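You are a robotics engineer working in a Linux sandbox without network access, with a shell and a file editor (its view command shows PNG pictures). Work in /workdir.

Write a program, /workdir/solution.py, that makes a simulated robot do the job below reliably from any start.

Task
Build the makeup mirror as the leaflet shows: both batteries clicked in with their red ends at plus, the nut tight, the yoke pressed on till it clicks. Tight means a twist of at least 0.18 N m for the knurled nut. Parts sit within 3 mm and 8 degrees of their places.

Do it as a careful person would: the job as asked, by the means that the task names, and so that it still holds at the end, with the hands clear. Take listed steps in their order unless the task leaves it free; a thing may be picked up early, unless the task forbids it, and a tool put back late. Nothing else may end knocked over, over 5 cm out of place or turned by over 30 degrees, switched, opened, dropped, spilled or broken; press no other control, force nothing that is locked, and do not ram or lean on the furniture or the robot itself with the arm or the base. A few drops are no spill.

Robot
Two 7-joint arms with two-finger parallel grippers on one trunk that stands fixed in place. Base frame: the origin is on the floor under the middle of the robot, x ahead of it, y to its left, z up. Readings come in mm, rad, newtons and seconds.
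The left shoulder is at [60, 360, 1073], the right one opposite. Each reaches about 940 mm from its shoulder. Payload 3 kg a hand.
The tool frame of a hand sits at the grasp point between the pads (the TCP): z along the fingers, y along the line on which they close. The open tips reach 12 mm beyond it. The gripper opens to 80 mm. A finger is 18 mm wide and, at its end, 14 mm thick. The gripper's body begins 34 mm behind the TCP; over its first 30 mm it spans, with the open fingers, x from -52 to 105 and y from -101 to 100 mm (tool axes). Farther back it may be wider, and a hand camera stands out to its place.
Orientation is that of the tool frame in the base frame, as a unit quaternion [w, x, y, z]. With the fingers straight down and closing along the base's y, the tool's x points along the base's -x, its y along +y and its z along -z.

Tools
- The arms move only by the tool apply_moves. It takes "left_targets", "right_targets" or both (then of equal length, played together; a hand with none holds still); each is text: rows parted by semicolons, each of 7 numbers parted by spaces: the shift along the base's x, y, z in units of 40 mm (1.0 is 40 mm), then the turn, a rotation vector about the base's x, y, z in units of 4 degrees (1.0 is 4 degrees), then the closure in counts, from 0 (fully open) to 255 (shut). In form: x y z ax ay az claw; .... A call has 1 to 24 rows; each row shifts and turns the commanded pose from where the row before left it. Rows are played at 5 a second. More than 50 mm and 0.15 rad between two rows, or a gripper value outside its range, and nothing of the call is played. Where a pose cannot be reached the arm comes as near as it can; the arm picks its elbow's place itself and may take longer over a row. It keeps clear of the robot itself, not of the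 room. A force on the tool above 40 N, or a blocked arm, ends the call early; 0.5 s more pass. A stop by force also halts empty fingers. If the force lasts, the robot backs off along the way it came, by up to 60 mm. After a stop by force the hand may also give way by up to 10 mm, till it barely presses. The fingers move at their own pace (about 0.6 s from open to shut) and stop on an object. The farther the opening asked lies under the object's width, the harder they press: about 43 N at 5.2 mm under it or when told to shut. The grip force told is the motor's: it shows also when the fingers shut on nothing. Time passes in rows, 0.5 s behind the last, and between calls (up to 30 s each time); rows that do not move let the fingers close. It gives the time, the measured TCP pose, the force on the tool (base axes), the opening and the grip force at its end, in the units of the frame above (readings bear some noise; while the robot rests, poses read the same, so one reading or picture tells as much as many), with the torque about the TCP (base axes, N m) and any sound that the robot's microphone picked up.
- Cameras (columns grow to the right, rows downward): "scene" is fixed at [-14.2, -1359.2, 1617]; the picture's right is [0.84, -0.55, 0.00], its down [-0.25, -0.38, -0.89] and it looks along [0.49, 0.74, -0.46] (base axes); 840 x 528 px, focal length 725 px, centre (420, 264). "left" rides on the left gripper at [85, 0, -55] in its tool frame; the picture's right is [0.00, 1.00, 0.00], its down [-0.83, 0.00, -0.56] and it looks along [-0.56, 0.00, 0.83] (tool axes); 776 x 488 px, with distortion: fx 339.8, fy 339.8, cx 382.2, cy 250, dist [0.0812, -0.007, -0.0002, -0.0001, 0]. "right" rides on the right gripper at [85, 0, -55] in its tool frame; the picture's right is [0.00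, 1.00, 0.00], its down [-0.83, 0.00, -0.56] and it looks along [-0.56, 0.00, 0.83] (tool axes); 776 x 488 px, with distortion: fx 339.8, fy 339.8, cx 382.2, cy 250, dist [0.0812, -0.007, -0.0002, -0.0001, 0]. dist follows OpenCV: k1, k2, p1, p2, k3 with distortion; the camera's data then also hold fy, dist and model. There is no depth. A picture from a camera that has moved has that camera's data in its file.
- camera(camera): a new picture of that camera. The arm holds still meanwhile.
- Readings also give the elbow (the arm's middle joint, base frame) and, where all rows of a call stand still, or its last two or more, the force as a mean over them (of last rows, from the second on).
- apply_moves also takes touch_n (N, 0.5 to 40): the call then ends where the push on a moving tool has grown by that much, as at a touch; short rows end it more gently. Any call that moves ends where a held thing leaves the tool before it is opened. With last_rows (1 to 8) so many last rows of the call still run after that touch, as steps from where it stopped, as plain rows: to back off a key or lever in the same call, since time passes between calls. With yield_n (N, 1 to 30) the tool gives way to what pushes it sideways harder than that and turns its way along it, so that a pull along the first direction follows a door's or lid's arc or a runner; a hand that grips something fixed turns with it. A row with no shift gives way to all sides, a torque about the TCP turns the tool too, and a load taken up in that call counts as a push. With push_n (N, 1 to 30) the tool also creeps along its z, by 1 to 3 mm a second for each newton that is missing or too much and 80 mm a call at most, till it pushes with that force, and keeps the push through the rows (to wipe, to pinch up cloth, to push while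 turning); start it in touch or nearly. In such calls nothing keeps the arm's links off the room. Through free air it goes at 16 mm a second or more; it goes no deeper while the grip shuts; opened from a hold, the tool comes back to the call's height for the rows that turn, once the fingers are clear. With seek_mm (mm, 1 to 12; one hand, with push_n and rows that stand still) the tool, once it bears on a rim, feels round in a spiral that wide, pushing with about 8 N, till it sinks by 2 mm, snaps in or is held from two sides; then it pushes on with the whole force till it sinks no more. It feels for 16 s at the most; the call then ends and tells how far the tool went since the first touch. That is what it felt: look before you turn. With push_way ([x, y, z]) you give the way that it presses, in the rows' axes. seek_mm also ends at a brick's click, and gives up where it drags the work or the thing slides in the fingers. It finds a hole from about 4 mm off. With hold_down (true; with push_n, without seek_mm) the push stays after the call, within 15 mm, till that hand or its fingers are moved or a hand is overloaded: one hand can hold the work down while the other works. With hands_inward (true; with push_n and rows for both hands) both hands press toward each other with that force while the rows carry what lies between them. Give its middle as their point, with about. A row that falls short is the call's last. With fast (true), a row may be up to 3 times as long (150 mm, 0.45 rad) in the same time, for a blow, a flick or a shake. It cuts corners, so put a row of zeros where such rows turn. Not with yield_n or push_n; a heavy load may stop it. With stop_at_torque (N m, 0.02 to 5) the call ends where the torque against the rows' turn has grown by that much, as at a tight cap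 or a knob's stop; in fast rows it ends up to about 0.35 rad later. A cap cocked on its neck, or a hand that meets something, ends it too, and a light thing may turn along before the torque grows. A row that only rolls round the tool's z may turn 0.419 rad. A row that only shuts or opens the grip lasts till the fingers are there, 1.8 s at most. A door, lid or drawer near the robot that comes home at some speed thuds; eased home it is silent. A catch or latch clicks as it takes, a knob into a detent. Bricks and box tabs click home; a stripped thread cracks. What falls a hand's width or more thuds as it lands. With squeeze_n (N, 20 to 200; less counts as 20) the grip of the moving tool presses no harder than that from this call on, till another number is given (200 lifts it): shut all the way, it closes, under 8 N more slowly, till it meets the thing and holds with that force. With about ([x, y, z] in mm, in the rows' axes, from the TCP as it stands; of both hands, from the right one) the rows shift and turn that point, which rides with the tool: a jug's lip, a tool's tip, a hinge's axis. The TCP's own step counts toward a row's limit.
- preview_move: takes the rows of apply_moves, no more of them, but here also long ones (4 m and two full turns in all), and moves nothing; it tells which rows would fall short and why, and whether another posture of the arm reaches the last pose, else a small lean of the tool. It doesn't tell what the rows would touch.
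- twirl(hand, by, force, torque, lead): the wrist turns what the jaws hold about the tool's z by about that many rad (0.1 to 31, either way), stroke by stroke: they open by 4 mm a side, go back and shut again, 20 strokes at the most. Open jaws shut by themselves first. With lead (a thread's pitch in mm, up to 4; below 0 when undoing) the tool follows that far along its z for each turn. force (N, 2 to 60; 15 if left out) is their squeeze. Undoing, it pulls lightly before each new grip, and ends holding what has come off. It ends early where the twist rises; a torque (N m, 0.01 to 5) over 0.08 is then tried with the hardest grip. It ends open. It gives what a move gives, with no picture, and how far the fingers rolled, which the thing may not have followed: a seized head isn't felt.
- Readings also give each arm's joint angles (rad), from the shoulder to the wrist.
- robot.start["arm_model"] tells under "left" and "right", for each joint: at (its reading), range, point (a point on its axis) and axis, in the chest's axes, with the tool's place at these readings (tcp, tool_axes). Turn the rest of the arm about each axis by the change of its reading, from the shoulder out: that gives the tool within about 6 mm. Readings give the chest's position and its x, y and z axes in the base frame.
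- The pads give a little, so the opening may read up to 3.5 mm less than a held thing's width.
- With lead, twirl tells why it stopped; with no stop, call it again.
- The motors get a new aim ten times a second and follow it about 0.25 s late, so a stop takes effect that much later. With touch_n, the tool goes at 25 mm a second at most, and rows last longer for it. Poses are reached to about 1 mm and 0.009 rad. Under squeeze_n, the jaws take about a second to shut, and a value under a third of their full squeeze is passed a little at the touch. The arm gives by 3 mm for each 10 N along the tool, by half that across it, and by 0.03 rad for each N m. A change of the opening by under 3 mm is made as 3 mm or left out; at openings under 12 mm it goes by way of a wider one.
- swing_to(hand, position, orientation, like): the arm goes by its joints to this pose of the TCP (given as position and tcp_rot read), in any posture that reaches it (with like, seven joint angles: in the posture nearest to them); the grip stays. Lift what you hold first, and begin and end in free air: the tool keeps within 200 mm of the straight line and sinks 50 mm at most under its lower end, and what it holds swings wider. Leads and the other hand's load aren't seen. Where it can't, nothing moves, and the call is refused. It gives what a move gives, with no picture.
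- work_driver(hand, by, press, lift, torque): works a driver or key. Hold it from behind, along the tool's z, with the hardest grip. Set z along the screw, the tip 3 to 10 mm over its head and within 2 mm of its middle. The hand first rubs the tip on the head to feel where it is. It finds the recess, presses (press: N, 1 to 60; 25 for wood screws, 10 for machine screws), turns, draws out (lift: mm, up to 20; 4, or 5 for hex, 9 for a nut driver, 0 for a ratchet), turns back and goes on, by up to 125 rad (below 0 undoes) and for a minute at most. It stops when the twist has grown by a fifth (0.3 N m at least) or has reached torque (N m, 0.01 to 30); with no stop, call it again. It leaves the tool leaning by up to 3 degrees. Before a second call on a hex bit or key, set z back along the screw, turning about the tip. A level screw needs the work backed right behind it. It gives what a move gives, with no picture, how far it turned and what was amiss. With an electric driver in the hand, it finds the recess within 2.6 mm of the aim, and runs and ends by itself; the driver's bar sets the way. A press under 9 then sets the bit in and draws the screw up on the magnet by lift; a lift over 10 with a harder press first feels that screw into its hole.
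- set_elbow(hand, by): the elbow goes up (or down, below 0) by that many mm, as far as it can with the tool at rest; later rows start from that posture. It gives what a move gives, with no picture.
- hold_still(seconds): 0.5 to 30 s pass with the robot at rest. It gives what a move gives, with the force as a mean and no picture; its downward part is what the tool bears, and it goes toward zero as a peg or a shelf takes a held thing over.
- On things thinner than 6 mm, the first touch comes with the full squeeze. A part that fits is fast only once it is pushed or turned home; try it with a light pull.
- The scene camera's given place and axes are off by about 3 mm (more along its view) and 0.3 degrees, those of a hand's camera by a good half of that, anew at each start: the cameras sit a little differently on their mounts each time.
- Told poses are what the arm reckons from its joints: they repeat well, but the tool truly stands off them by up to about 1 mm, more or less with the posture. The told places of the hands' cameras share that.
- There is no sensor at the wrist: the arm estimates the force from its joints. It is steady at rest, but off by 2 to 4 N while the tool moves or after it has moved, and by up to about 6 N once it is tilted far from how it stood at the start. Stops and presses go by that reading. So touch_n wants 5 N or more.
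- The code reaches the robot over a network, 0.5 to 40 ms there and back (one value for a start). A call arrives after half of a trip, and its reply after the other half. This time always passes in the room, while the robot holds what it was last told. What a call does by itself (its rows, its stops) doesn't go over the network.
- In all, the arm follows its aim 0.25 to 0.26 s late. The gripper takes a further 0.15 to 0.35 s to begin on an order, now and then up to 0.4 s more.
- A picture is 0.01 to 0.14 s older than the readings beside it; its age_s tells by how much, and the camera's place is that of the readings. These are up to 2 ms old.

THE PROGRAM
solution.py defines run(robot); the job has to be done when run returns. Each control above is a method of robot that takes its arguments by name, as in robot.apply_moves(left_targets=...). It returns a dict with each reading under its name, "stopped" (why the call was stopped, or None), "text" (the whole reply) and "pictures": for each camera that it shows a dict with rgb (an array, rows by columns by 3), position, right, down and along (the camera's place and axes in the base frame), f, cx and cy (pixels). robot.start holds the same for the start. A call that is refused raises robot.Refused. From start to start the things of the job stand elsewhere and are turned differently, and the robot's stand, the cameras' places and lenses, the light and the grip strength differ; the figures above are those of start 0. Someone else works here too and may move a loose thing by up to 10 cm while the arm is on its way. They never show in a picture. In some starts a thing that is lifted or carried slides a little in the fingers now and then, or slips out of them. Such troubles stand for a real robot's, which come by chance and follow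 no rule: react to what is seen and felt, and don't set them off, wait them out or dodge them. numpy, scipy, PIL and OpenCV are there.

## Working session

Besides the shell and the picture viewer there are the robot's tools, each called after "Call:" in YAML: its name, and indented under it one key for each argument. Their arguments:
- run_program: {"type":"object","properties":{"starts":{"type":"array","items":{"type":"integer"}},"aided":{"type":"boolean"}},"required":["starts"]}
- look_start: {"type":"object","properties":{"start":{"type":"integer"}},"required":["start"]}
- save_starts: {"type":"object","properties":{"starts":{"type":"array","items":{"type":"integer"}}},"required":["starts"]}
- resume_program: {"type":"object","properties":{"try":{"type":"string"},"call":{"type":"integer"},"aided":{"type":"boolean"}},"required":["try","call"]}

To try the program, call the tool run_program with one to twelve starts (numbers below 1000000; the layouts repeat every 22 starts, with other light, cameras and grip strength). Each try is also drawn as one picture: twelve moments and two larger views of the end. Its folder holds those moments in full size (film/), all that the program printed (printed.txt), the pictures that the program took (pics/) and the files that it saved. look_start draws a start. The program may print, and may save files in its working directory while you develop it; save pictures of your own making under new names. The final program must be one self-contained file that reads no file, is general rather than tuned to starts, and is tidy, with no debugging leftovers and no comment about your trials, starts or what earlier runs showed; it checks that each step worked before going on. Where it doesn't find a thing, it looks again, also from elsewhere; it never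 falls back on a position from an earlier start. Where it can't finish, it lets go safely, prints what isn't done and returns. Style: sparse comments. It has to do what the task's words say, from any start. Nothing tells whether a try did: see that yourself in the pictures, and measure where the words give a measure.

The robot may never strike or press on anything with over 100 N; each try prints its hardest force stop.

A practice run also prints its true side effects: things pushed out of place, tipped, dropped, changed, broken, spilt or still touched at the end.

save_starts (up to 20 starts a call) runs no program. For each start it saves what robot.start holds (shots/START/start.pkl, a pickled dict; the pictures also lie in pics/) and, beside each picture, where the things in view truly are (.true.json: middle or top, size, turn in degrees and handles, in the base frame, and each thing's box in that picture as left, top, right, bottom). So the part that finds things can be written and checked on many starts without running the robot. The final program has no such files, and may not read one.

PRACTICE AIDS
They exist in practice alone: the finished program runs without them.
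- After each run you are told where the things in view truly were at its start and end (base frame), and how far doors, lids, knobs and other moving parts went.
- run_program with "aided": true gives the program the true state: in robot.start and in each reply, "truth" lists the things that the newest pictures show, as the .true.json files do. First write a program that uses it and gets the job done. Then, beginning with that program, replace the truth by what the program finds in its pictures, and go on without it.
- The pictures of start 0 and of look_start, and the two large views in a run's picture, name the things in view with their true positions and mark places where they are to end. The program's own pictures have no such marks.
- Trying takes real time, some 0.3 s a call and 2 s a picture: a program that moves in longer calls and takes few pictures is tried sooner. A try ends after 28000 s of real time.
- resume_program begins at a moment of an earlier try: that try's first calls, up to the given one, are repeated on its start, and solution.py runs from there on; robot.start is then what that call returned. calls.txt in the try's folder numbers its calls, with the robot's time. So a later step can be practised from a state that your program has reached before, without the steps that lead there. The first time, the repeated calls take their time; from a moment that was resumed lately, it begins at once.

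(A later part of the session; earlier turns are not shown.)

```bash
cd /workdir; dev/lg 053_start78 '===== the first battery' 190 | head -120
```

```text
[46] ===== the first battery
[48] plan right battery 2 9.1 w 49.5 yaw 151 tilt 0 yaw -87 tilt 5
[50] way False False 0 32 [905. 905. 905. 905. 905. 905.]
[51]   mv r t76 19 (665.9 77.1 832.2) y151 e (-0.6 -0.2 0.1) 0.2 F (0.5 -1.3 0.7) Tz -0.14 w79.6  
[52] look r ..|battery (667 78 755) y61 t9
[52] measure 0.80 battery 2 (666.7 77.7 754.5) 61.0 err (-0.3 -0.3 -0.5) yaw 0.0
[53]   mv r t78 5 (667.2 77.3 783.5) y151 e (0.5 -0.4 -0.6) 0.3 F (0.3 1.1 1.1) Tz -0.04 w79.6  
[54] look r ..|battery (667 78 755) y61 t9
[54] measure 0.79 battery 2 (667.0 77.9 754.5) 61.2 err (-0.0 -0.1 -0.5) yaw 0.2
[55]   mv r t79 2 (667.2 77.4 783.5) y151 e (0.0 0.1 0.0) 0.0 F (0.2 1.3 1.0) Tz -0.04 w58.6  
[56]   mv r t81 7 (666.5 78.7 762.3) y151 e (-0.5 0.8 0.2) 0.3 F (1.9 0.8 1.2) Tz -0.13 w58.6 touch_n=10 
[57]   mv r t83 2 (667.0 78.6 762.3) y151 e (0.5 -0.1 0.0) 0.0 F (1.4 0.7 1.2) Tz -0.14 w49.7  
[58]   mv r t85 5 (667.5 78.1 787.0) y151 e (0.5 -0.5 -0.3) 0.0 F (0.7 0.3 -1.3) Tz -0.21 w49.7  
[59] look r ..|battery (667 78 780) y61 t9
[59] hold battery 0.91 0.91 (-0.1 0.3 0.5 -0.1 -0.3 0.2) (-0.1 0.4 0.6 0.0 -0.7 0.3)
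[59] held battery (667.2 77.8 778.9) 61.0 err (0.2 -0.2 -1.1) yaw -0.0
[62] way False False 0 17 [790. 790. 790. 790. 790. 775. 790. 805. 835. 850. 850. 880. 895. 895.
 895. 895. 880.]
[64]   mv r t94 37 (697.4 -219.2 813.6) y-86 e (-1.6 -1.5 0.7) 0.2 F (0.6 -0.9 0.2) Tz -0.02 w49.5  
[65] look r ..|battery (697 -219 805) y-177 t4
[65] hold battery 0.67 0.67 (0.1 0.2 1.4 -1.8 0.5 -0.8) (-0.0 0.3 1.3 -2.0 2.5 -1.1)
[65] held battery (697.8 -218.1 804.6) -175.8 err (0.8 0.9 -0.4) yaw 1.2
[65] measure 0.69 base (697.6 -189.3 740.0) -177.1 err (-0.4 0.7 0.5) yaw -0.1
[66]   mv r t95 1 (698.5 -216.7 813.5) y-88 e (-0.4 0.5 -0.4) 0.3 F (0.0 -0.6 -0.1) Tz -0.11 w49.5  
[67]   mv r t96 1 (698.8 -217.8 799.8) y-88 e (-0.1 -0.6 -0.1) 0.5 F (0.9 -0.6 0.3) Tz -0.05 w49.5 touch_n=10 
[68]   mv r t97 1 (699.0 -217.2 792.0) y-88 e (0.1 -0.0 0.1) 0.4 F (1.0 -1.2 1.6) Tz -0.02 w49.5 touch_n=10 
[69]   mv r t98 1 (703.5 -216.3 791.9) y-88 e (0.0 0.7 -0.1) 0.1 F (0.4 -1.6 0.8) Tz -0.04 w49.5  
[70]   mv r t98 1 (703.8 -217.5 792.1) y-88 e (0.3 -0.5 0.1) 0.0 F (0.7 -1.1 0.8) Tz -0.08 w49.5  
[71]   mv r t99 1 (703.0 -217.0 791.7) y-88 e (-0.5 -0.0 -0.3) 0.0 F (1.2 -1.3 1.0) Tz -0.07 w49.5  
[72]   mv r t101 9 (703.5 -216.7 787.1) y-88 e (0.5 0.3 9.4) 0.0 F (0.8 -0.9 2.1) Tz 0.00 w49.5 touch_n=6 ['stopped in row 6: touch
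[73]   mv r t102 2 (703.6 -216.6 787.1) y-88 e (0.1 0.1 0.0) 0.4 F (0.9 -1.3 2.1) Tz 0.01 w57.5  
[74]   mv r t103 1 (703.4 -216.8 797.6) y-88 e (-0.2 -0.2 0.5) 0.0 F (0.4 -1.1 -0.4) Tz -0.14 w57.5  
[75]   mv r t103 1 (698.7 -217.6 800.2) y-87 e (-0.4 0.8 0.4) 0.3 F (0.2 0.2 0.3) Tz -0.11 w57.5  
[76] look r ..|battery (704 -217 771) y-176 t22
[76] level 0.35 (-0.2 -0.1 -0.4 -0.0 7.0 -1.1)
[76] TROUBLE the second battery the battery is not on its clips
[78]   mv r t106 2 (698.6 -218.3 799.9) y-87 e (0.0 0.0 0.0) 0.0 F (0.2 0.2 0.4) Tz -0.06 w71.5  
[79]   mv r t108 5 (698.3 -218.6 829.1) y-87 e (-0.3 -0.3 -0.8) 0.0 F (-1.4 0.2 -0.7) Tz -0.15 w71.5  
[80] way False False 0 32 [905. 905. 924. 964. 971.]
[81]   mv r t110 12 (645.7 -139.5 972.0) y-54 e (0.3 0.2 1.0) 0.2 F (1.0 -1.1 -0.8) Tz -0.08 w79.5  
[82] look r 
[83] way False False 0 32 [973. 976. 980. 984. 988. 990.]
[84]   mv r t114 12 (716.1 -217.9 988.9) y6 e (1.4 -0.1 -1.0) 0.3 F (0.7 -0.4 -1.2) Tz -0.06 w79.5  
[85] look r 
[86] way False False 0 32 [989. 988. 985. 981. 977. 973.]
[87]   mv r t116 12 (666.4 -304.6 971.7) y65 e (-0.5 -0.3 0.7) 0.4 F (0.9 -0.1 1.2) Tz -0.08 w79.5  
[88] look r 
[88] sightings battery 0.64 (704.4 -217.1 769.8) z-0.04 0.64 (704.5 -217.1 769.8) z-0.32 0.64 (704.4 -217.1 769.8) z-0.69 0.64 (704.4 -217.1 769.8) z-0.93
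[89] way False False 0 32 [972. 967. 940. 913.]
[90]   mv r t122 7 (675.8 -238.8 907.5) y36 e (-0.3 1.0 -0.5) 0.4 F (0.5 -1.0 1.8) Tz -0.07 w79.5  
[91] look r ..|battery (704 -217 771) y-176 t22
[91] confirm 0.78 0.78
[91] note battery 2 (704.5 -217.0 770.2) -176.1 err (0.5 0.0 -0.8) yaw -0.1
[93] plan right battery 2 19.4 w 13.6 yaw 4 tilt 11 yaw -45 tilt 30
[95] plan right battery 2 10.6 w 49.5 yaw 45 tilt 10 yaw 93 tilt 25
[97] plan right battery 2 18.9 w 13.6 yaw 4 tilt 11 yaw 90 tilt 30
[99] plan right battery 2 9.2 w 49.5 yaw 180 tilt 0 yaw 93 tilt 30
[101] plan right battery 2 22.2 w 13.6 yaw 4 tilt 11 yaw 48 tilt 31
[103] plan right battery 2 11.1 w 49.5 yaw 135 tilt 0 yaw 93 tilt 30
[105] plan right battery 2 26.4 w 13.6 yaw 4 tilt 11 yaw 135 tilt 30
[107] plan right battery 2 10.6 w 49.5 yaw 45 tilt 0 yaw -87 tilt 20
[107] relay right 1 28 (755.0 -293.4 746.9)
[109] way False False 0 32 [908. 905. 905. 905.]
[110]   mv r t127 11 (719.4 -215.9 855.6) y4 e (0.1 0.1 0.0) 0.3 F (0.4 -0.7 0.8) Tz -0.11 w22.6  
[111] look r ..|battery (704 -217 771) y-176 t22
[111] measure 0.89 battery 2 (704.2 -216.5 770.4) -176.5 err (0.2 0.5 -0.6) yaw -0.5
[112]   mv r t129 5 (719.1 -215.9 808.0) y3 e (0.1 -0.3 0.4) 0.4 F (1.5 -0.2 1.0) Tz -0.08 w22.6  
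[113] look r ..|battery (704 -217 771) y-176 t22
[113] measure 0.91 battery 2 (704.0 -216.7 770.6) -176.4 err (-0.0 0.3 -0.4) yaw -0.4
[114]   mv r t130 2 (719.1 -215.9 808.2) y3 e (0.0 0.0 0.2) 0.1 F (1.4 -0.4 0.9) Tz -0.10 w22.6  
[115]   mv r t132 7 (718.9 -215.7 784.7) y4 e (0.1 0.0 -0.9) 0.3 F (0.4 -0.6 0.5) Tz 0.08 w22.6 touch_n=10 
[116]   mv r t133 2 (718.8 -215.4 785.2) y4 e (-0.1 0.3 0.5) 0.4 F (0.3 -0.5 -0.4) Tz 0.00 w13.2  
[117]   mv r t135 5 (718.5 -215.4 810.0) y4 e (-0.3 0.0 -0.2) 0.0 F (1.2 -0.2 -2.0) Tz -0.12 w13.2  
[118] look r ..|battery (704 -216 796) y-176 t23
[118] hold battery 0.80 0.79 (-0.2 0.0 -0.2 -0.1 -0.6 -0.2) (-0.4 0.0 -0.0 -0.1 -0.4 -0.2)
[118] held battery (704.1 -216.3 795.0) -176.1 err (0.1 -0.3 -1.0) yaw -0.1
[121] way False False 0 19 [895. 895. 850. 850. 850. 850. 835. 805.]
[122]   mv r t139 20 (755.3 -274.3 777.0) y90 e (0.3 0.5 0.8) 0.4 F (0.5 -1.0 1.4) Tz -0.11 w13.2  
[123] look r ..|battery (755 -293 769) y-90 t12
[123] hold battery 0.73 0.72 (-0.4 -0.0 0.0 0.3 -1.6 -0.0) (-0.6 -0.0 0.2 0.4 -1.4 -0.0)
[123] held battery (755.5 -292.7 767.0) -90.0 err (0.5 0.3 -2.0) yaw -0.0
[124]   mv r t140 1 (754.2 -275.0 771.8) y90 e (-0.8 -0.1 -0.7) 0.3 F (1.5 -1.0 0.6) Tz -0.07 w13.2 touch_n=10 
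[125]   mv r t141 1 (755.0 -275.6 772.5) y90 e (0.0 -0.7 0.0) 0.4 F (0.8 -0.4 -0.3) Tz -0.09 w13.2 touch_n=10 
[126]   mv r t143 9 (755.2 -275.4 755.7) y90 e (0.2 0.2 1.2) 0.0 F (0.4 -1.1 3.7) Tz 0.06 w13.2 touch_n=7 
[127]   mv r t145 2 (754.7 -274.9 755.3) y90 e (-0.5 0.5 -0.4) 0.2 F (-2.6 -1.2 5.5) Tz 0.01 w30.5  
[128]   mv r t146 5 (755.7 -275.4 799.4) y90 e (0.8 -0.5 -0.9) 0.2 F (0.9 -0.9 -1.3) Tz -0.25 w31.2  
[129]   mv r t148 2 (755.6 -275.4 799.4) y90 e (-0.1 0.0 0.0) 0.0 F (0.6 -0.8 -1.4) Tz -0.24 w80.0  
[130] look r ..|battery (755 -294 747) y-90 t11
[130] measure 0.76 battery 2 (755.8 -294.1 746.8) -89.8 err (0.8 -0.1 -0.2) yaw 0.2
[132] plan right battery 2 9.0 w 49.5 yaw -180 tilt 0 yaw 93 tilt 30
[134] way False False 0 32 [905. 905. 905. 905. 905. 905. 905. 905.]
[135]   mv r t154 24 (755.6 -294.2 823.8) y180 e (-0.2 -0.1 -1.1) 0.3 F (0.1 -0.5 1.6) Tz -0.07 w80.0  
[136] look r ..|battery (755 -294 747) y-90 t11
[136] measure 0.67 battery 2 (756.1 -293.5 746.7) -89.6 err (1.1 0.5 -0.3) yaw 0.4
[137]   mv r t155 5 (755.9 -293.3 777.9) y-180 e (-0.2 0.2 1.0) 0.2 F (-0.5 -0.7 0.5) Tz -0.09 w80.0  
[138] look r ..|battery (755 -294 747) y-90 t11
[138] measure 0.78 battery 2 (756.0 -293.6 746.7) -90.3 err (1.0 0.4 -0.3) yaw -0.3
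[139]   mv r t156 2 (755.9 -293.4 778.0) y-180 e (0.0 -0.1 0.1) 0.0 F (-0.7 -0.5 0.4) Tz -0.10 w80.0  
[140]   mv r t158 7 (755.6 -293.6 755.1) y180 e (-0.4 -0.0 0.2) 0.2 F (0.3 -1.0 1.3) Tz -0.12 w80.0 touch_n=10 
[141]   mv r t160 2 (755.5 -293.4 755.0) y180 e (-0.1 0.2 -0.1) 0.0 F (0.5 -0.7 1.1) Tz -0.13 w49.7  
[142]   mv r t162 5 (755.8 -294.0 779.5) y180 e (0.3 -0.6 -0.5) 0.0 F (0.4 -0.3 -0.7) Tz -0.11 w49.7  
[143] look r ..|battery (756 -294 772) y-90 t11
[143] hold battery 0.88 0.88 (-0.0 -0.3 0.6 0.4 -0.2 0.4) (-0.1 -0.3 0.7 0.4 -0.5 0.5)
[143] held battery (755.7 -293.6 770.6) -90.6 err (-0.3 0.4 -1.4) yaw -0.6
[146] way False False 0 17 [780. 790. 820. 820. 820. 850. 880. 880.]
[147]   mv r t166 18 (699.4 -220.7 812.4) y94 e (0.4 0.1 -0.2) 0.2 F (-0.3 -0.3 1.8) Tz 0.04 w49.5  
[148] look r ..|battery (699 -216 803) y-177 t18
[148] hold battery 0.86 0.86 (0.2 -0.1 2.7 1.2 1.3 0.2) (1.5 -0.2 2.3 1.5 -4.0 0.4)
[148] held battery (699.3 -215.6 802.7) -177.0 err (0.3 0.4 -0.3) yaw -0.0
[149] way False False 0 16 [ 880.  895.  895.  895.  895.  900.  960. 1020.]
[150]   mv r t171 19 (715.9 -186.9 1021.1) y15 e (-0.1 0.6 0.9) 0.4 F (1.9 -0.8 -0.8) Tz -0.20 w49.4  
[151] look r battery (712 -188 1010) y106 t31
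[151] hold battery 0.42 0.83 (0.1 -0.3 3.4 0.0 0.6 0.4) (-0.4 -0.1 4.2 2.4 6.8 0.2)
[151] held battery (711.5 -188.5 1009.7) 105.5 err (-0.5 -0.5 -0.3) yaw -0.5
[151] measure 0.90 base (696.8 -190.6 740.3) -176.6 err (-1.2 -0.6 0.8) yaw 0.4
[153] way False False 0 18 [1021.  991.  931.  895.  895.  895.  895.  895.]
[154]   mv r t175 19 (699.2 -224.2 815.2) y94 e (0.3 0.3 -0.3) 0.4 F (-1.3 0.0 2.4) Tz 0.05 w49.4  
[155] look r ..|battery (698 -217 806) y-176 t25
[155] hold battery 0.88 0.87 (0.1 0.0 -0.5 0.4 1.2 0.2) (1.8 -0.0 -0.8 0.7 -4.9 0.2)
[155] held battery (698.9 -217.9 805.1) -177.2 err (0.9 -0.9 -0.9) yaw -1.2
```

View /workdir/runs/053_start80/film.png

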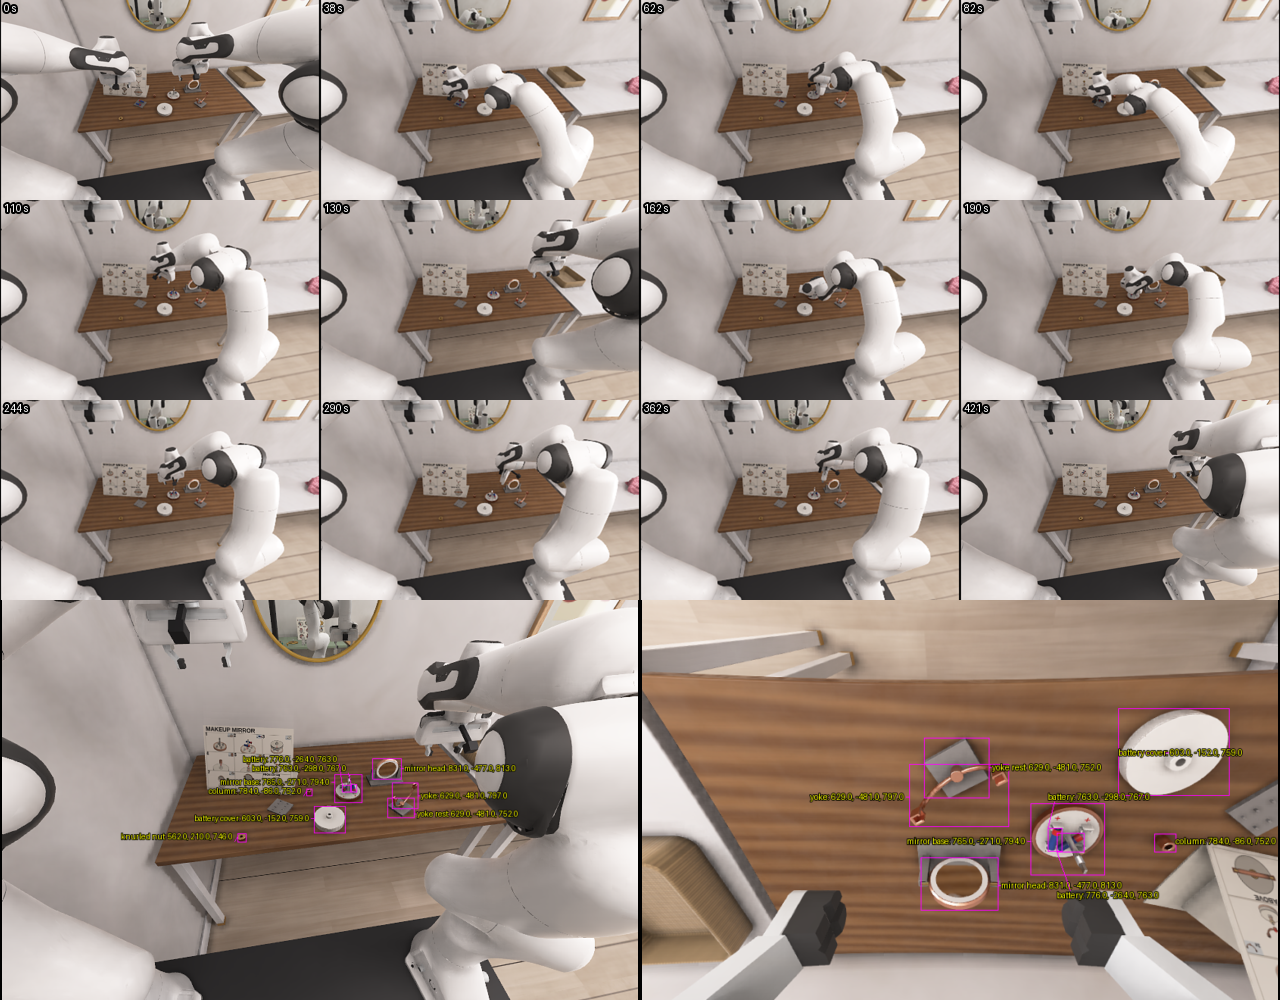

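```bash
cd /workdir; dev/lg 053_start80 '===== the first battery' 170 | grep -v "\] way\|^ " | sed -n 16,100p
```

```text
[64]   mv r t89 23 (771.2 -237.7 813.6) y90 e (0.2 1.6 0.3) 0.4 F (-0.3 -0.4 1.4) Tz 0.10 w49.5  
[65] look r ..|battery (771 -238 806) y180 t15
[65] hold battery 0.66 0.62 (-0.1 -0.3 0.8 0.9 -0.4 1.3) (-0.9 -0.2 1.6 -0.5 -3.9 -1.2)
[65] held battery (771.6 -238.5 804.3) 178.4 err (0.6 -0.5 -1.7) yaw -1.6
[65] measure 0.70 base (771.0 -267.8 738.9) 179.5 err (0.1 -0.9 -0.6) yaw 0.5
[66]   mv r t90 1 (770.9 -240.4 812.9) y91 e (-0.1 -0.3 -0.3) 0.5 F (-0.3 0.8 1.9) Tz 0.13 w49.5  
[67]   mv r t91 1 (771.3 -240.3 799.5) y91 e (0.3 -0.2 0.3) 0.3 F (-0.1 0.2 1.9) Tz 0.02 w49.5 touch_n=10 
[68]   mv r t92 1 (771.5 -239.5 791.0) y91 e (0.5 0.6 -0.2) 0.2 F (0.0 0.6 2.0) Tz 0.07 w49.5 touch_n=10 
[69]   mv r t93 1 (773.9 -239.8 791.6) y91 e (-0.6 -0.3 0.6) 0.1 F (-0.7 0.6 0.5) Tz 0.08 w49.5  
[70]   mv r t93 1 (775.0 -240.1 790.5) y91 e (0.5 -0.6 -0.5) 0.1 F (-1.5 1.9 0.8) Tz 0.10 w49.5  
[71]   mv r t94 1 (773.6 -239.1 790.8) y91 e (-0.9 0.4 -0.2) 0.4 F (-0.1 1.1 0.3) Tz 0.06 w49.5  
[72]   mv r t96 9 (774.6 -239.0 786.3) y91 e (1.0 0.1 9.5) 0.0 F (-0.2 0.8 1.0) Tz 0.06 w49.5 touch_n=6 ['stopped in row 6: touch
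[73]   mv r t97 2 (774.6 -239.0 786.3) y91 e (0.0 0.0 0.0) 0.0 F (-0.3 0.8 0.9) Tz 0.06 w57.3  
[74]   mv r t98 1 (774.0 -239.1 795.2) y91 e (-0.6 -0.1 -1.1) 0.0 F (2.8 -0.4 0.1) Tz 0.00 w57.3  
[75]   mv r t98 1 (772.4 -239.9 799.8) y89 e (1.0 -1.1 1.1) 0.1 F (1.3 0.0 -0.8) Tz 0.02 w57.3  
[76]   mv r t99 1 (770.9 -237.4 798.7) y90 e (-0.5 1.4 -0.0) 0.2 F (1.5 -0.9 0.8) Tz 0.01 w57.3  
[77]   mv r t100 1 (771.4 -239.3 798.7) y90 e (0.0 -0.5 -0.0) 0.1 F (0.7 -0.3 -0.2) Tz 0.02 w57.3  
[78] look r ..|battery (778 -248 771) y156 t19
[78] level 0.22 (-0.2 0.4 -2.3 -0.0 1.1 0.3)
[78] TROUBLE the second battery the battery is not on its clips
[80]   mv r t103 2 (771.4 -239.3 798.7) y90 e (0.0 -0.1 0.0) 0.6 F (0.6 -0.6 0.3) Tz 0.03 w71.4  
[81]   mv r t104 5 (771.4 -238.7 827.9) y90 e (-0.1 0.6 -0.8) 0.1 F (0.7 -0.1 -2.1) Tz -0.11 w71.4  
[84]   mv r t110 25 (723.7 -163.0 972.6) y-57 e (-1.1 -0.8 0.7) 0.4 F (0.7 -0.7 -1.0) Tz 0.01 w80.0  
[85] look r 
[87]   mv r t113 11 (724.2 -242.8 983.9) y2 e (-0.2 -0.3 -0.5) 0.6 F (0.5 0.5 -0.6) Tz 0.02 w80.0  
[88] look r 
[90]   mv r t116 11 (733.3 -321.6 972.7) y63 e (0.5 0.3 0.8) 0.3 F (3.7 -1.0 -0.1) Tz 0.12 w80.0  
[91] look r 
[91] sightings battery 0.63 (777.8 -247.4 768.0) z-0.42 0.63 (777.8 -247.4 768.0) z0.89 0.63 (777.8 -247.4 768.0) z-0.72 0.63 (777.8 -247.5 768.1) z0.48
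[93]   mv r t121 7 (750.1 -264.1 905.9) y32 e (0.0 -0.2 -1.2) 0.6 F (1.1 0.1 1.5) Tz 0.16 w80.0  
[94] look r ..|battery (778 -248 771) y156 t19
[94] confirm 0.73 0.73
[94] note battery 2 (778.2 -247.6 768.2) 156.0 err (0.2 0.4 -2.8) yaw 0.0
[94] shoves []
[96]   mv r t127 17 (499.6 -479.4 1121.1) y0 e (-0.4 0.6 1.1) 0.4 F (1.8 2.5 0.5) Tz 0.20 w80.0  
[96] shoves []
[96] TROUBLE the second battery the battery could not be gripped where it was
[98]   mv l t130 2 (530.4 150.3 1380.4) y0 e (0.0 0.0 0.0) 0.0 F (0.2 1.0 -2.2) Tz -0.03 w80.0  
[100]   mv l t130 2 (530.4 150.3 1380.4) y0 e (0.4 0.3 0.4) 0.2 F (0.2 0.9 -2.1) Tz -0.04 w80.0  
[102]   mv r t134 16 (702.7 -195.1 971.8) y-35 e (0.4 -0.1 -0.1) 0.3 F (0.3 1.0 3.3) Tz 0.05 w80.0  
[103] look r 
[105]   mv r t137 11 (731.9 -269.3 984.5) y25 e (-0.6 0.1 0.1) 0.3 F (-1.3 0.6 1.3) Tz 0.09 w80.0  
[106] look r 
[108]   mv r t140 11 (770.1 -339.7 971.8) y85 e (-0.4 -0.1 -0.1) 0.3 F (1.2 0.1 1.5) Tz 0.14 w80.0  
[109] look r 
[109] sightings battery 0.56 (777.7 -247.6 768.5) z-0.78 0.56 (777.7 -247.6 768.5) z-0.70 0.56 (777.8 -247.6 768.5) z0.45 0.56 (777.7 -247.6 768.5) z0.24
[111]   mv r t145 7 (758.8 -273.0 907.7) y55 e (0.1 -0.0 0.1) 0.4 F (-1.2 1.6 2.0) Tz 0.18 w80.0  
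[112] look r ..|battery (778 -248 771) y156 t19
[112] confirm 0.70 0.71
[112] note battery 2 (777.9 -247.6 768.6) 157.3 err (-0.1 0.4 -2.4) yaw 1.3
[114] plan right battery 2 29.2 w 10.5 yaw 157 tilt 47 yaw 40 tilt 36
[116] plan right battery 2 9.4 w 49.5 yaw -45 tilt 0 yaw 90 tilt 20
[118] plan right battery 2 25.9 w 10.5 yaw 157 tilt 47 yaw 90 tilt 30
[120] plan right battery 2 10.0 w 49.5 yaw -0 tilt 0 yaw 90 tilt 20
[122] plan right battery 2 25.9 w 10.5 yaw 157 tilt 47 yaw 138 tilt 31
[124] plan right battery 2 10.2 w 49.5 yaw 45 tilt 0 yaw 90 tilt 20
[126] plan right battery 2 27.6 w 10.5 yaw 157 tilt 47 yaw -175 tilt 36
[128] plan right battery 2 9.4 w 49.5 yaw 90 tilt 0 yaw 90 tilt 20
[128] relay right 1 36 (725.0 -161.6 746.9)
[131]   mv r t152 21 (756.0 -238.6 851.4) y158 e (0.1 -0.2 0.1) 0.4 F (0.1 3.7 2.8) Tz -0.27 w80.0  
[132] look r ..|battery (778 -248 771) y156 t19
[132] measure 0.76 battery 2 (779.3 -248.9 768.8) 156.5 err (1.3 -0.9 -2.2) yaw 0.5
[133]   mv r t153 5 (757.2 -239.3 802.9) y157 e (-0.2 0.1 -0.4) 0.2 F (-2.1 2.6 3.1) Tz -0.07 w80.0  
[134] look r ..|battery (778 -248 771) y156 t19
[134] measure 0.81 battery 2 (779.0 -248.5 768.4) 156.2 err (1.0 -0.5 -2.6) yaw 0.2
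[135]   mv r t154 2 (757.6 -239.1 803.1) y156 e (0.4 0.2 0.2) 0.5 F (-1.8 2.2 2.0) Tz 0.00 w39.0  
[136]   mv r t156 7 (756.8 -239.1 781.4) y156 e (-0.4 -0.2 0.1) 0.1 F (-0.8 2.9 4.1) Tz -0.23 w39.0 touch_n=10 
[137]   mv r t158 2 (756.5 -238.7 781.9) y156 e (-0.3 0.4 0.5) 0.5 F (-0.6 4.0 2.7) Tz -0.19 w0.0  
[137] TROUBLE the second battery the grip on the battery failed
[139]   mv r t161 2 (757.0 -239.8 782.2) y156 e (0.3 -0.9 0.3) 0.1 F (-0.7 3.2 4.2) Tz -0.15 w14.0  
[140]   mv r t162 5 (756.9 -239.5 811.6) y156 e (-0.1 0.3 -0.6) 0.2 F (-0.7 3.0 1.3) Tz -0.20 w14.0  
[143]   mv r t171 37 (750.6 -161.4 971.4) y-72 e (0.3 -0.6 -0.5) 0.4 F (1.4 0.0 1.7) Tz 0.11 w80.0  
[144] look r 
[146]   mv r t174 11 (729.3 -237.8 984.0) y-12 e (-0.1 0.5 -0.4) 0.3 F (3.4 0.4 -0.7) Tz 0.14 w80.0  
[147] look r 
[149]   mv r t176 11 (717.9 -317.3 971.4) y48 e (0.5 -0.0 -0.5) 0.2 F (3.6 -0.3 1.0) Tz 0.07 w80.0  
[150] look r 
[150] sightings battery 0.63 (780.3 -256.6 761.7) z1.00 0.60 (780.4 -256.5 761.3) z-0.14 0.60 (780.4 -256.5 761.4) z0.80 0.60 (780.4 -256.5 761.3) z0.42
[152]   mv r t182 7 (749.3 -265.7 901.5) y17 e (0.0 -0.3 0.2) 0.4 F (-0.8 0.3 1.4) Tz 0.14 w80.0  
[153] look r ..|battery (780 -257 763) y140 t11
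[153] confirm 0.71 0.71
[153] note battery 2 (780.4 -256.5 761.4) 139.8 err (0.4 0.5 -1.6) yaw -0.2
[155] plan right battery 2 26.3 w 10.5 yaw 140 tilt 15 yaw -1 tilt 18
[157] plan right battery 2 11.3 w 49.5 yaw -90 tilt 0 yaw 90 tilt 20
[159] plan right battery 2 24.7 w 10.5 yaw 140 tilt 15 yaw 44 tilt 18
```

```bash
cd /workdir; dev/lg 053_start78 '===== the first battery' 170 | grep -v "\] way\|^ " | sed -n 106,175p
```

```text
[155] hold battery 0.88 0.87 (0.1 0.0 -0.5 0.4 1.2 0.2) (1.8 -0.0 -0.8 0.7 -4.9 0.2)
[155] held battery (698.9 -217.9 805.1) -177.2 err (0.9 -0.9 -0.9) yaw -1.2
[157]   mv r t180 19 (715.0 -189.4 1021.0) y15 e (-0.1 -0.7 0.5) 0.3 F (1.4 -0.7 -0.8) Tz -0.30 w49.4  
[158] look r battery (711 -191 1010) y107 t32
[158] hold battery 0.83 0.82 (0.0 -0.0 -0.1 0.0 0.3 0.1) (-0.9 0.0 0.1 0.0 4.1 0.2)
[158] held battery (710.5 -191.1 1009.7) 105.9 err (-0.5 -0.1 -0.3) yaw -1.1
[158] measure 0.90 base (697.1 -190.1 740.5) -176.7 err (-0.9 -0.1 1.0) yaw 0.3
[161]   mv r t185 19 (699.2 -224.3 814.8) y94 e (0.0 -0.4 -0.8) 0.2 F (-0.8 0.4 1.6) Tz -0.09 w49.4  
[162]   mv r t186 1 (698.9 -224.3 815.9) y94 e (-0.3 -0.4 0.3) 0.2 F (-0.7 0.2 0.9) Tz -0.14 w49.4  
[163]   mv r t187 1 (699.8 -223.5 801.3) y94 e (0.6 0.4 -0.3) 0.3 F (0.5 -0.7 1.0) Tz -0.03 w49.4 touch_n=10 
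[164]   mv r t187 1 (699.0 -223.6 794.0) y95 e (-0.2 0.3 0.4) 0.5 F (0.6 0.2 1.4) Tz 0.10 w49.4 touch_n=10 
[165]   mv r t189 9 (699.5 -223.9 787.4) y95 e (0.5 -0.3 7.4) 0.1 F (-0.5 -0.3 2.1) Tz 0.08 w49.4 touch_n=6 ['stopped in row 6: touch
[166]   mv r t190 2 (699.4 -224.0 787.5) y95 e (-0.1 -0.1 0.1) 0.0 F (-0.7 -0.5 2.1) Tz 0.06 w57.4  
[167]   mv r t191 1 (699.2 -223.9 797.0) y95 e (-0.2 0.1 -0.5) 0.2 F (1.1 -0.6 0.9) Tz 0.20 w57.4  
[168]   mv r t196 25 (700.3 -216.5 815.2) y-42 e (1.5 2.6 14.9) 45.4 F (-6.6 -3.5 1.1) Tz -0.13 w56.4  ['stopped in row 20: the force on the tool passed its limit at 40 N
[168] TROUBLE the second battery stopped in row 20: the force on the tool passed its limit at 40 N (the readings are from after the stop); the commanded pose is now the m
[170]   mv r t199 2 (699.7 -218.0 814.9) y-42 e (-0.3 -1.8 -0.2) 0.4 F (-3.8 -3.1 1.0) Tz -0.07 w69.6  
[171]   mv r t200 5 (695.9 -220.1 843.2) y-42 e (1.1 3.1 -0.8) 0.8 F (-0.3 0.3 -0.5) Tz -0.10 w70.3  
[173]   mv r t203 12 (615.7 -169.3 971.1) y-31 e (0.2 0.4 0.1) 0.2 F (0.5 -0.8 1.3) Tz -0.05 w80.0  
[174] look r 
[176]   mv r t206 12 (709.7 -214.9 990.2) y29 e (-0.1 -0.4 0.3) 0.3 F (0.9 -0.8 0.5) Tz -0.16 w80.0  
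[177] look r 
[179]   mv r t209 12 (699.7 -312.0 971.8) y88 e (0.1 0.9 0.8) 0.3 F (1.0 1.0 -0.6) Tz -0.15 w80.0  
[180] look r 
[180] sightings battery 0.78 (735.2 -202.6 771.6) z1.00 0.63 (735.0 -202.9 772.4) z0.96 0.63 (735.0 -202.5 771.8) z0.27 0.63 (735.0 -202.6 772.0) z0.94
[182]   mv r t215 7 (718.8 -234.1 909.4) y59 e (0.8 -0.2 -0.9) 0.2 F (1.3 0.6 1.8) Tz -0.07 w80.0  
[183] look r ..|battery (735 -202 774) y177 t25
[183] confirm 0.77 0.76
[183] note battery 2 (735.4 -202.5 772.2) 176.5 err (0.4 -0.5 -1.8) yaw -0.5
[185] plan right battery 2 9.7 w 13.6 yaw -4 tilt 0 yaw 180 tilt 0
[187] plan right battery 2 9.6 w 49.5 yaw 90 tilt 0 yaw -87 tilt 20
[189] plan right battery 2 14.4 w 13.6 yaw 176 tilt 0 yaw 45 tilt 0
[191] plan right battery 2 9.8 w 49.5 yaw 135 tilt 0 yaw -87 tilt 20
[193] plan right battery 2 9.8 w 13.6 yaw -4 tilt 0 yaw -90 tilt 0
[195] plan right battery 2 9.8 w 49.5 yaw 180 tilt 0 yaw -87 tilt 20
[197] plan right battery 2 10.4 w 13.6 yaw -4 tilt 0 yaw -45 tilt 5
[199] plan right battery 2 13.6 w 49.5 yaw 45 tilt 0 yaw 93 tilt 25
[199] relay right 1 19 (798.4 -250.0 746.9)
[202]   mv r t220 14 (745.1 -203.0 853.7) y-3 e (-0.3 0.1 -0.0) 0.5 F (-0.2 0.4 1.4) Tz 0.01 w80.0  
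[203] look r ..|battery (735 -202 774) y177 t25
[203] measure 0.84 battery 2 (735.7 -202.4 771.8) 176.5 err (0.7 -0.4 -2.2) yaw -0.5
[204]   mv r t222 5 (746.7 -202.8 814.4) y-3 e (1.0 0.2 8.7) 1.0 F (-4.9 -3.1 17.1) Tz 0.12 w80.0  
[205]   mv r t223 1 (746.6 -202.7 814.4) y-3 e (0.9 0.3 8.7) 0.9 F (-8.6 -4.9 30.9) Tz 0.28 w80.0  
[206]   mv r t224 1 (747.6 -203.2 815.2) y-3 e (1.9 -0.2 9.5) 2.0 F (1.4 -1.4 1.8) Tz -0.16 w80.0  ['stopped in row 1: the force on the tool passed its limit at 48 N (the
[206] TROUBLE the second battery stopped in row 1: the force on the tool passed its limit at 48 N (the readings are from after the stop); the commanded pose is now the me
[208]   mv r t225 2 (747.2 -203.5 814.1) y-3 e (0.0 -0.1 0.1) 0.0 F (0.8 -1.4 0.1) Tz -0.09 w80.0  
[209]   mv r t227 6 (747.4 -204.3 843.3) y-3 e (0.3 0.1 -0.8) 0.1 F (1.4 -1.5 -1.0) Tz -0.08 w80.0  
[211] plan right battery 2 15.5 w 13.6 yaw -4 tilt 15 yaw 180 tilt 15
[213] plan right battery 2 9.6 w 49.5 yaw 90 tilt 0 yaw -87 tilt 20
[215] plan right battery 2 14.1 w 13.6 yaw 176 tilt 0 yaw 45 tilt 0
[217] plan right battery 2 9.8 w 49.5 yaw 135 tilt 0 yaw -87 tilt 20
[219] plan right battery 2 14.1 w 13.6 yaw -4 tilt 15 yaw -90 tilt 15
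[221] plan right battery 2 9.8 w 49.5 yaw 180 tilt 0 yaw -87 tilt 20
[223] plan right battery 2 14.7 w 13.6 yaw 176 tilt 0 yaw 135 tilt 0
[225] plan right battery 2 13.8 w 49.5 yaw 45 tilt 0 yaw 93 tilt 25
[225] relay right 1 24 (800.0 -251.6 746.9)
[228]   mv r t232 12 (745.8 -203.0 851.6) y-4 e (0.1 0.0 0.9) 0.2 F (0.4 -1.6 0.7) Tz 0.01 w80.0  
[229] look r ..|battery (735 -202 774) y177 t25
[229] measure 0.82 battery 2 (735.2 -202.4 771.6) 176.4 err (0.2 -0.4 -2.4) yaw -0.6
[230]   mv r t233 5 (746.0 -203.6 802.6) y-4 e (0.8 -0.5 -0.1) 0.4 F (3.8 -1.7 3.1) Tz -0.15 w80.0  
[231] look r ..|battery (735 -202 774) y177 t25
[231] measure 0.83 battery 2 (735.4 -202.5 771.4) 176.8 err (0.4 -0.5 -2.6) yaw -0.2
[232]   mv r t234 2 (745.5 -199.3 803.8) y-4 e (-0.5 4.3 1.2) 0.6 F (0.5 5.4 2.4) Tz -0.02 w43.1  
[233]   mv r t236 7 (746.2 -199.9 793.4) y-3 e (0.8 3.2 12.7) 0.5 F (1.7 0.9 -0.4) Tz -0.01 w42.4 touch_n=10 ['stopped in row 5: touch
[233] TROUBLE the second battery stopped in row 5: touch
[235]   mv r t239 2 (746.2 -200.0 794.9) y-3 e (0.0 -0.1 1.0) 0.0 F (0.6 -1.0 0.1) Tz -0.01 w56.3  
[236]   mv r t240 5 (746.1 -200.4 824.4) y-3 e (-0.1 -0.1 -0.5) 0.1 F (1.7 -1.5 -1.1) Tz -0.17 w56.3  
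[237]   mv r t244 16 (746.4 -200.9 1100.0) y-3 e (0.3 -0.5 0.0) 0.0 F (1.3 -0.5 -1.6) Tz 0.03 w56.3  
[238]   mv r t247 0 (620.0 -220.3 1119.9) y0 e (0.0 0.0 0.0) 0.0 F (0.6 -0.3 -0.1) Tz 0.00 w56.3 swing=[ 14.   3.  -0. 107.   0.  70.  14.] 
[240]   mv r t250 12 (696.2 -114.1 970.7) y-68 e (-0.3 0.8 -0.3) 0.2 F (0.8 -0.8 1.2) Tz -0.15 w80.0  
```

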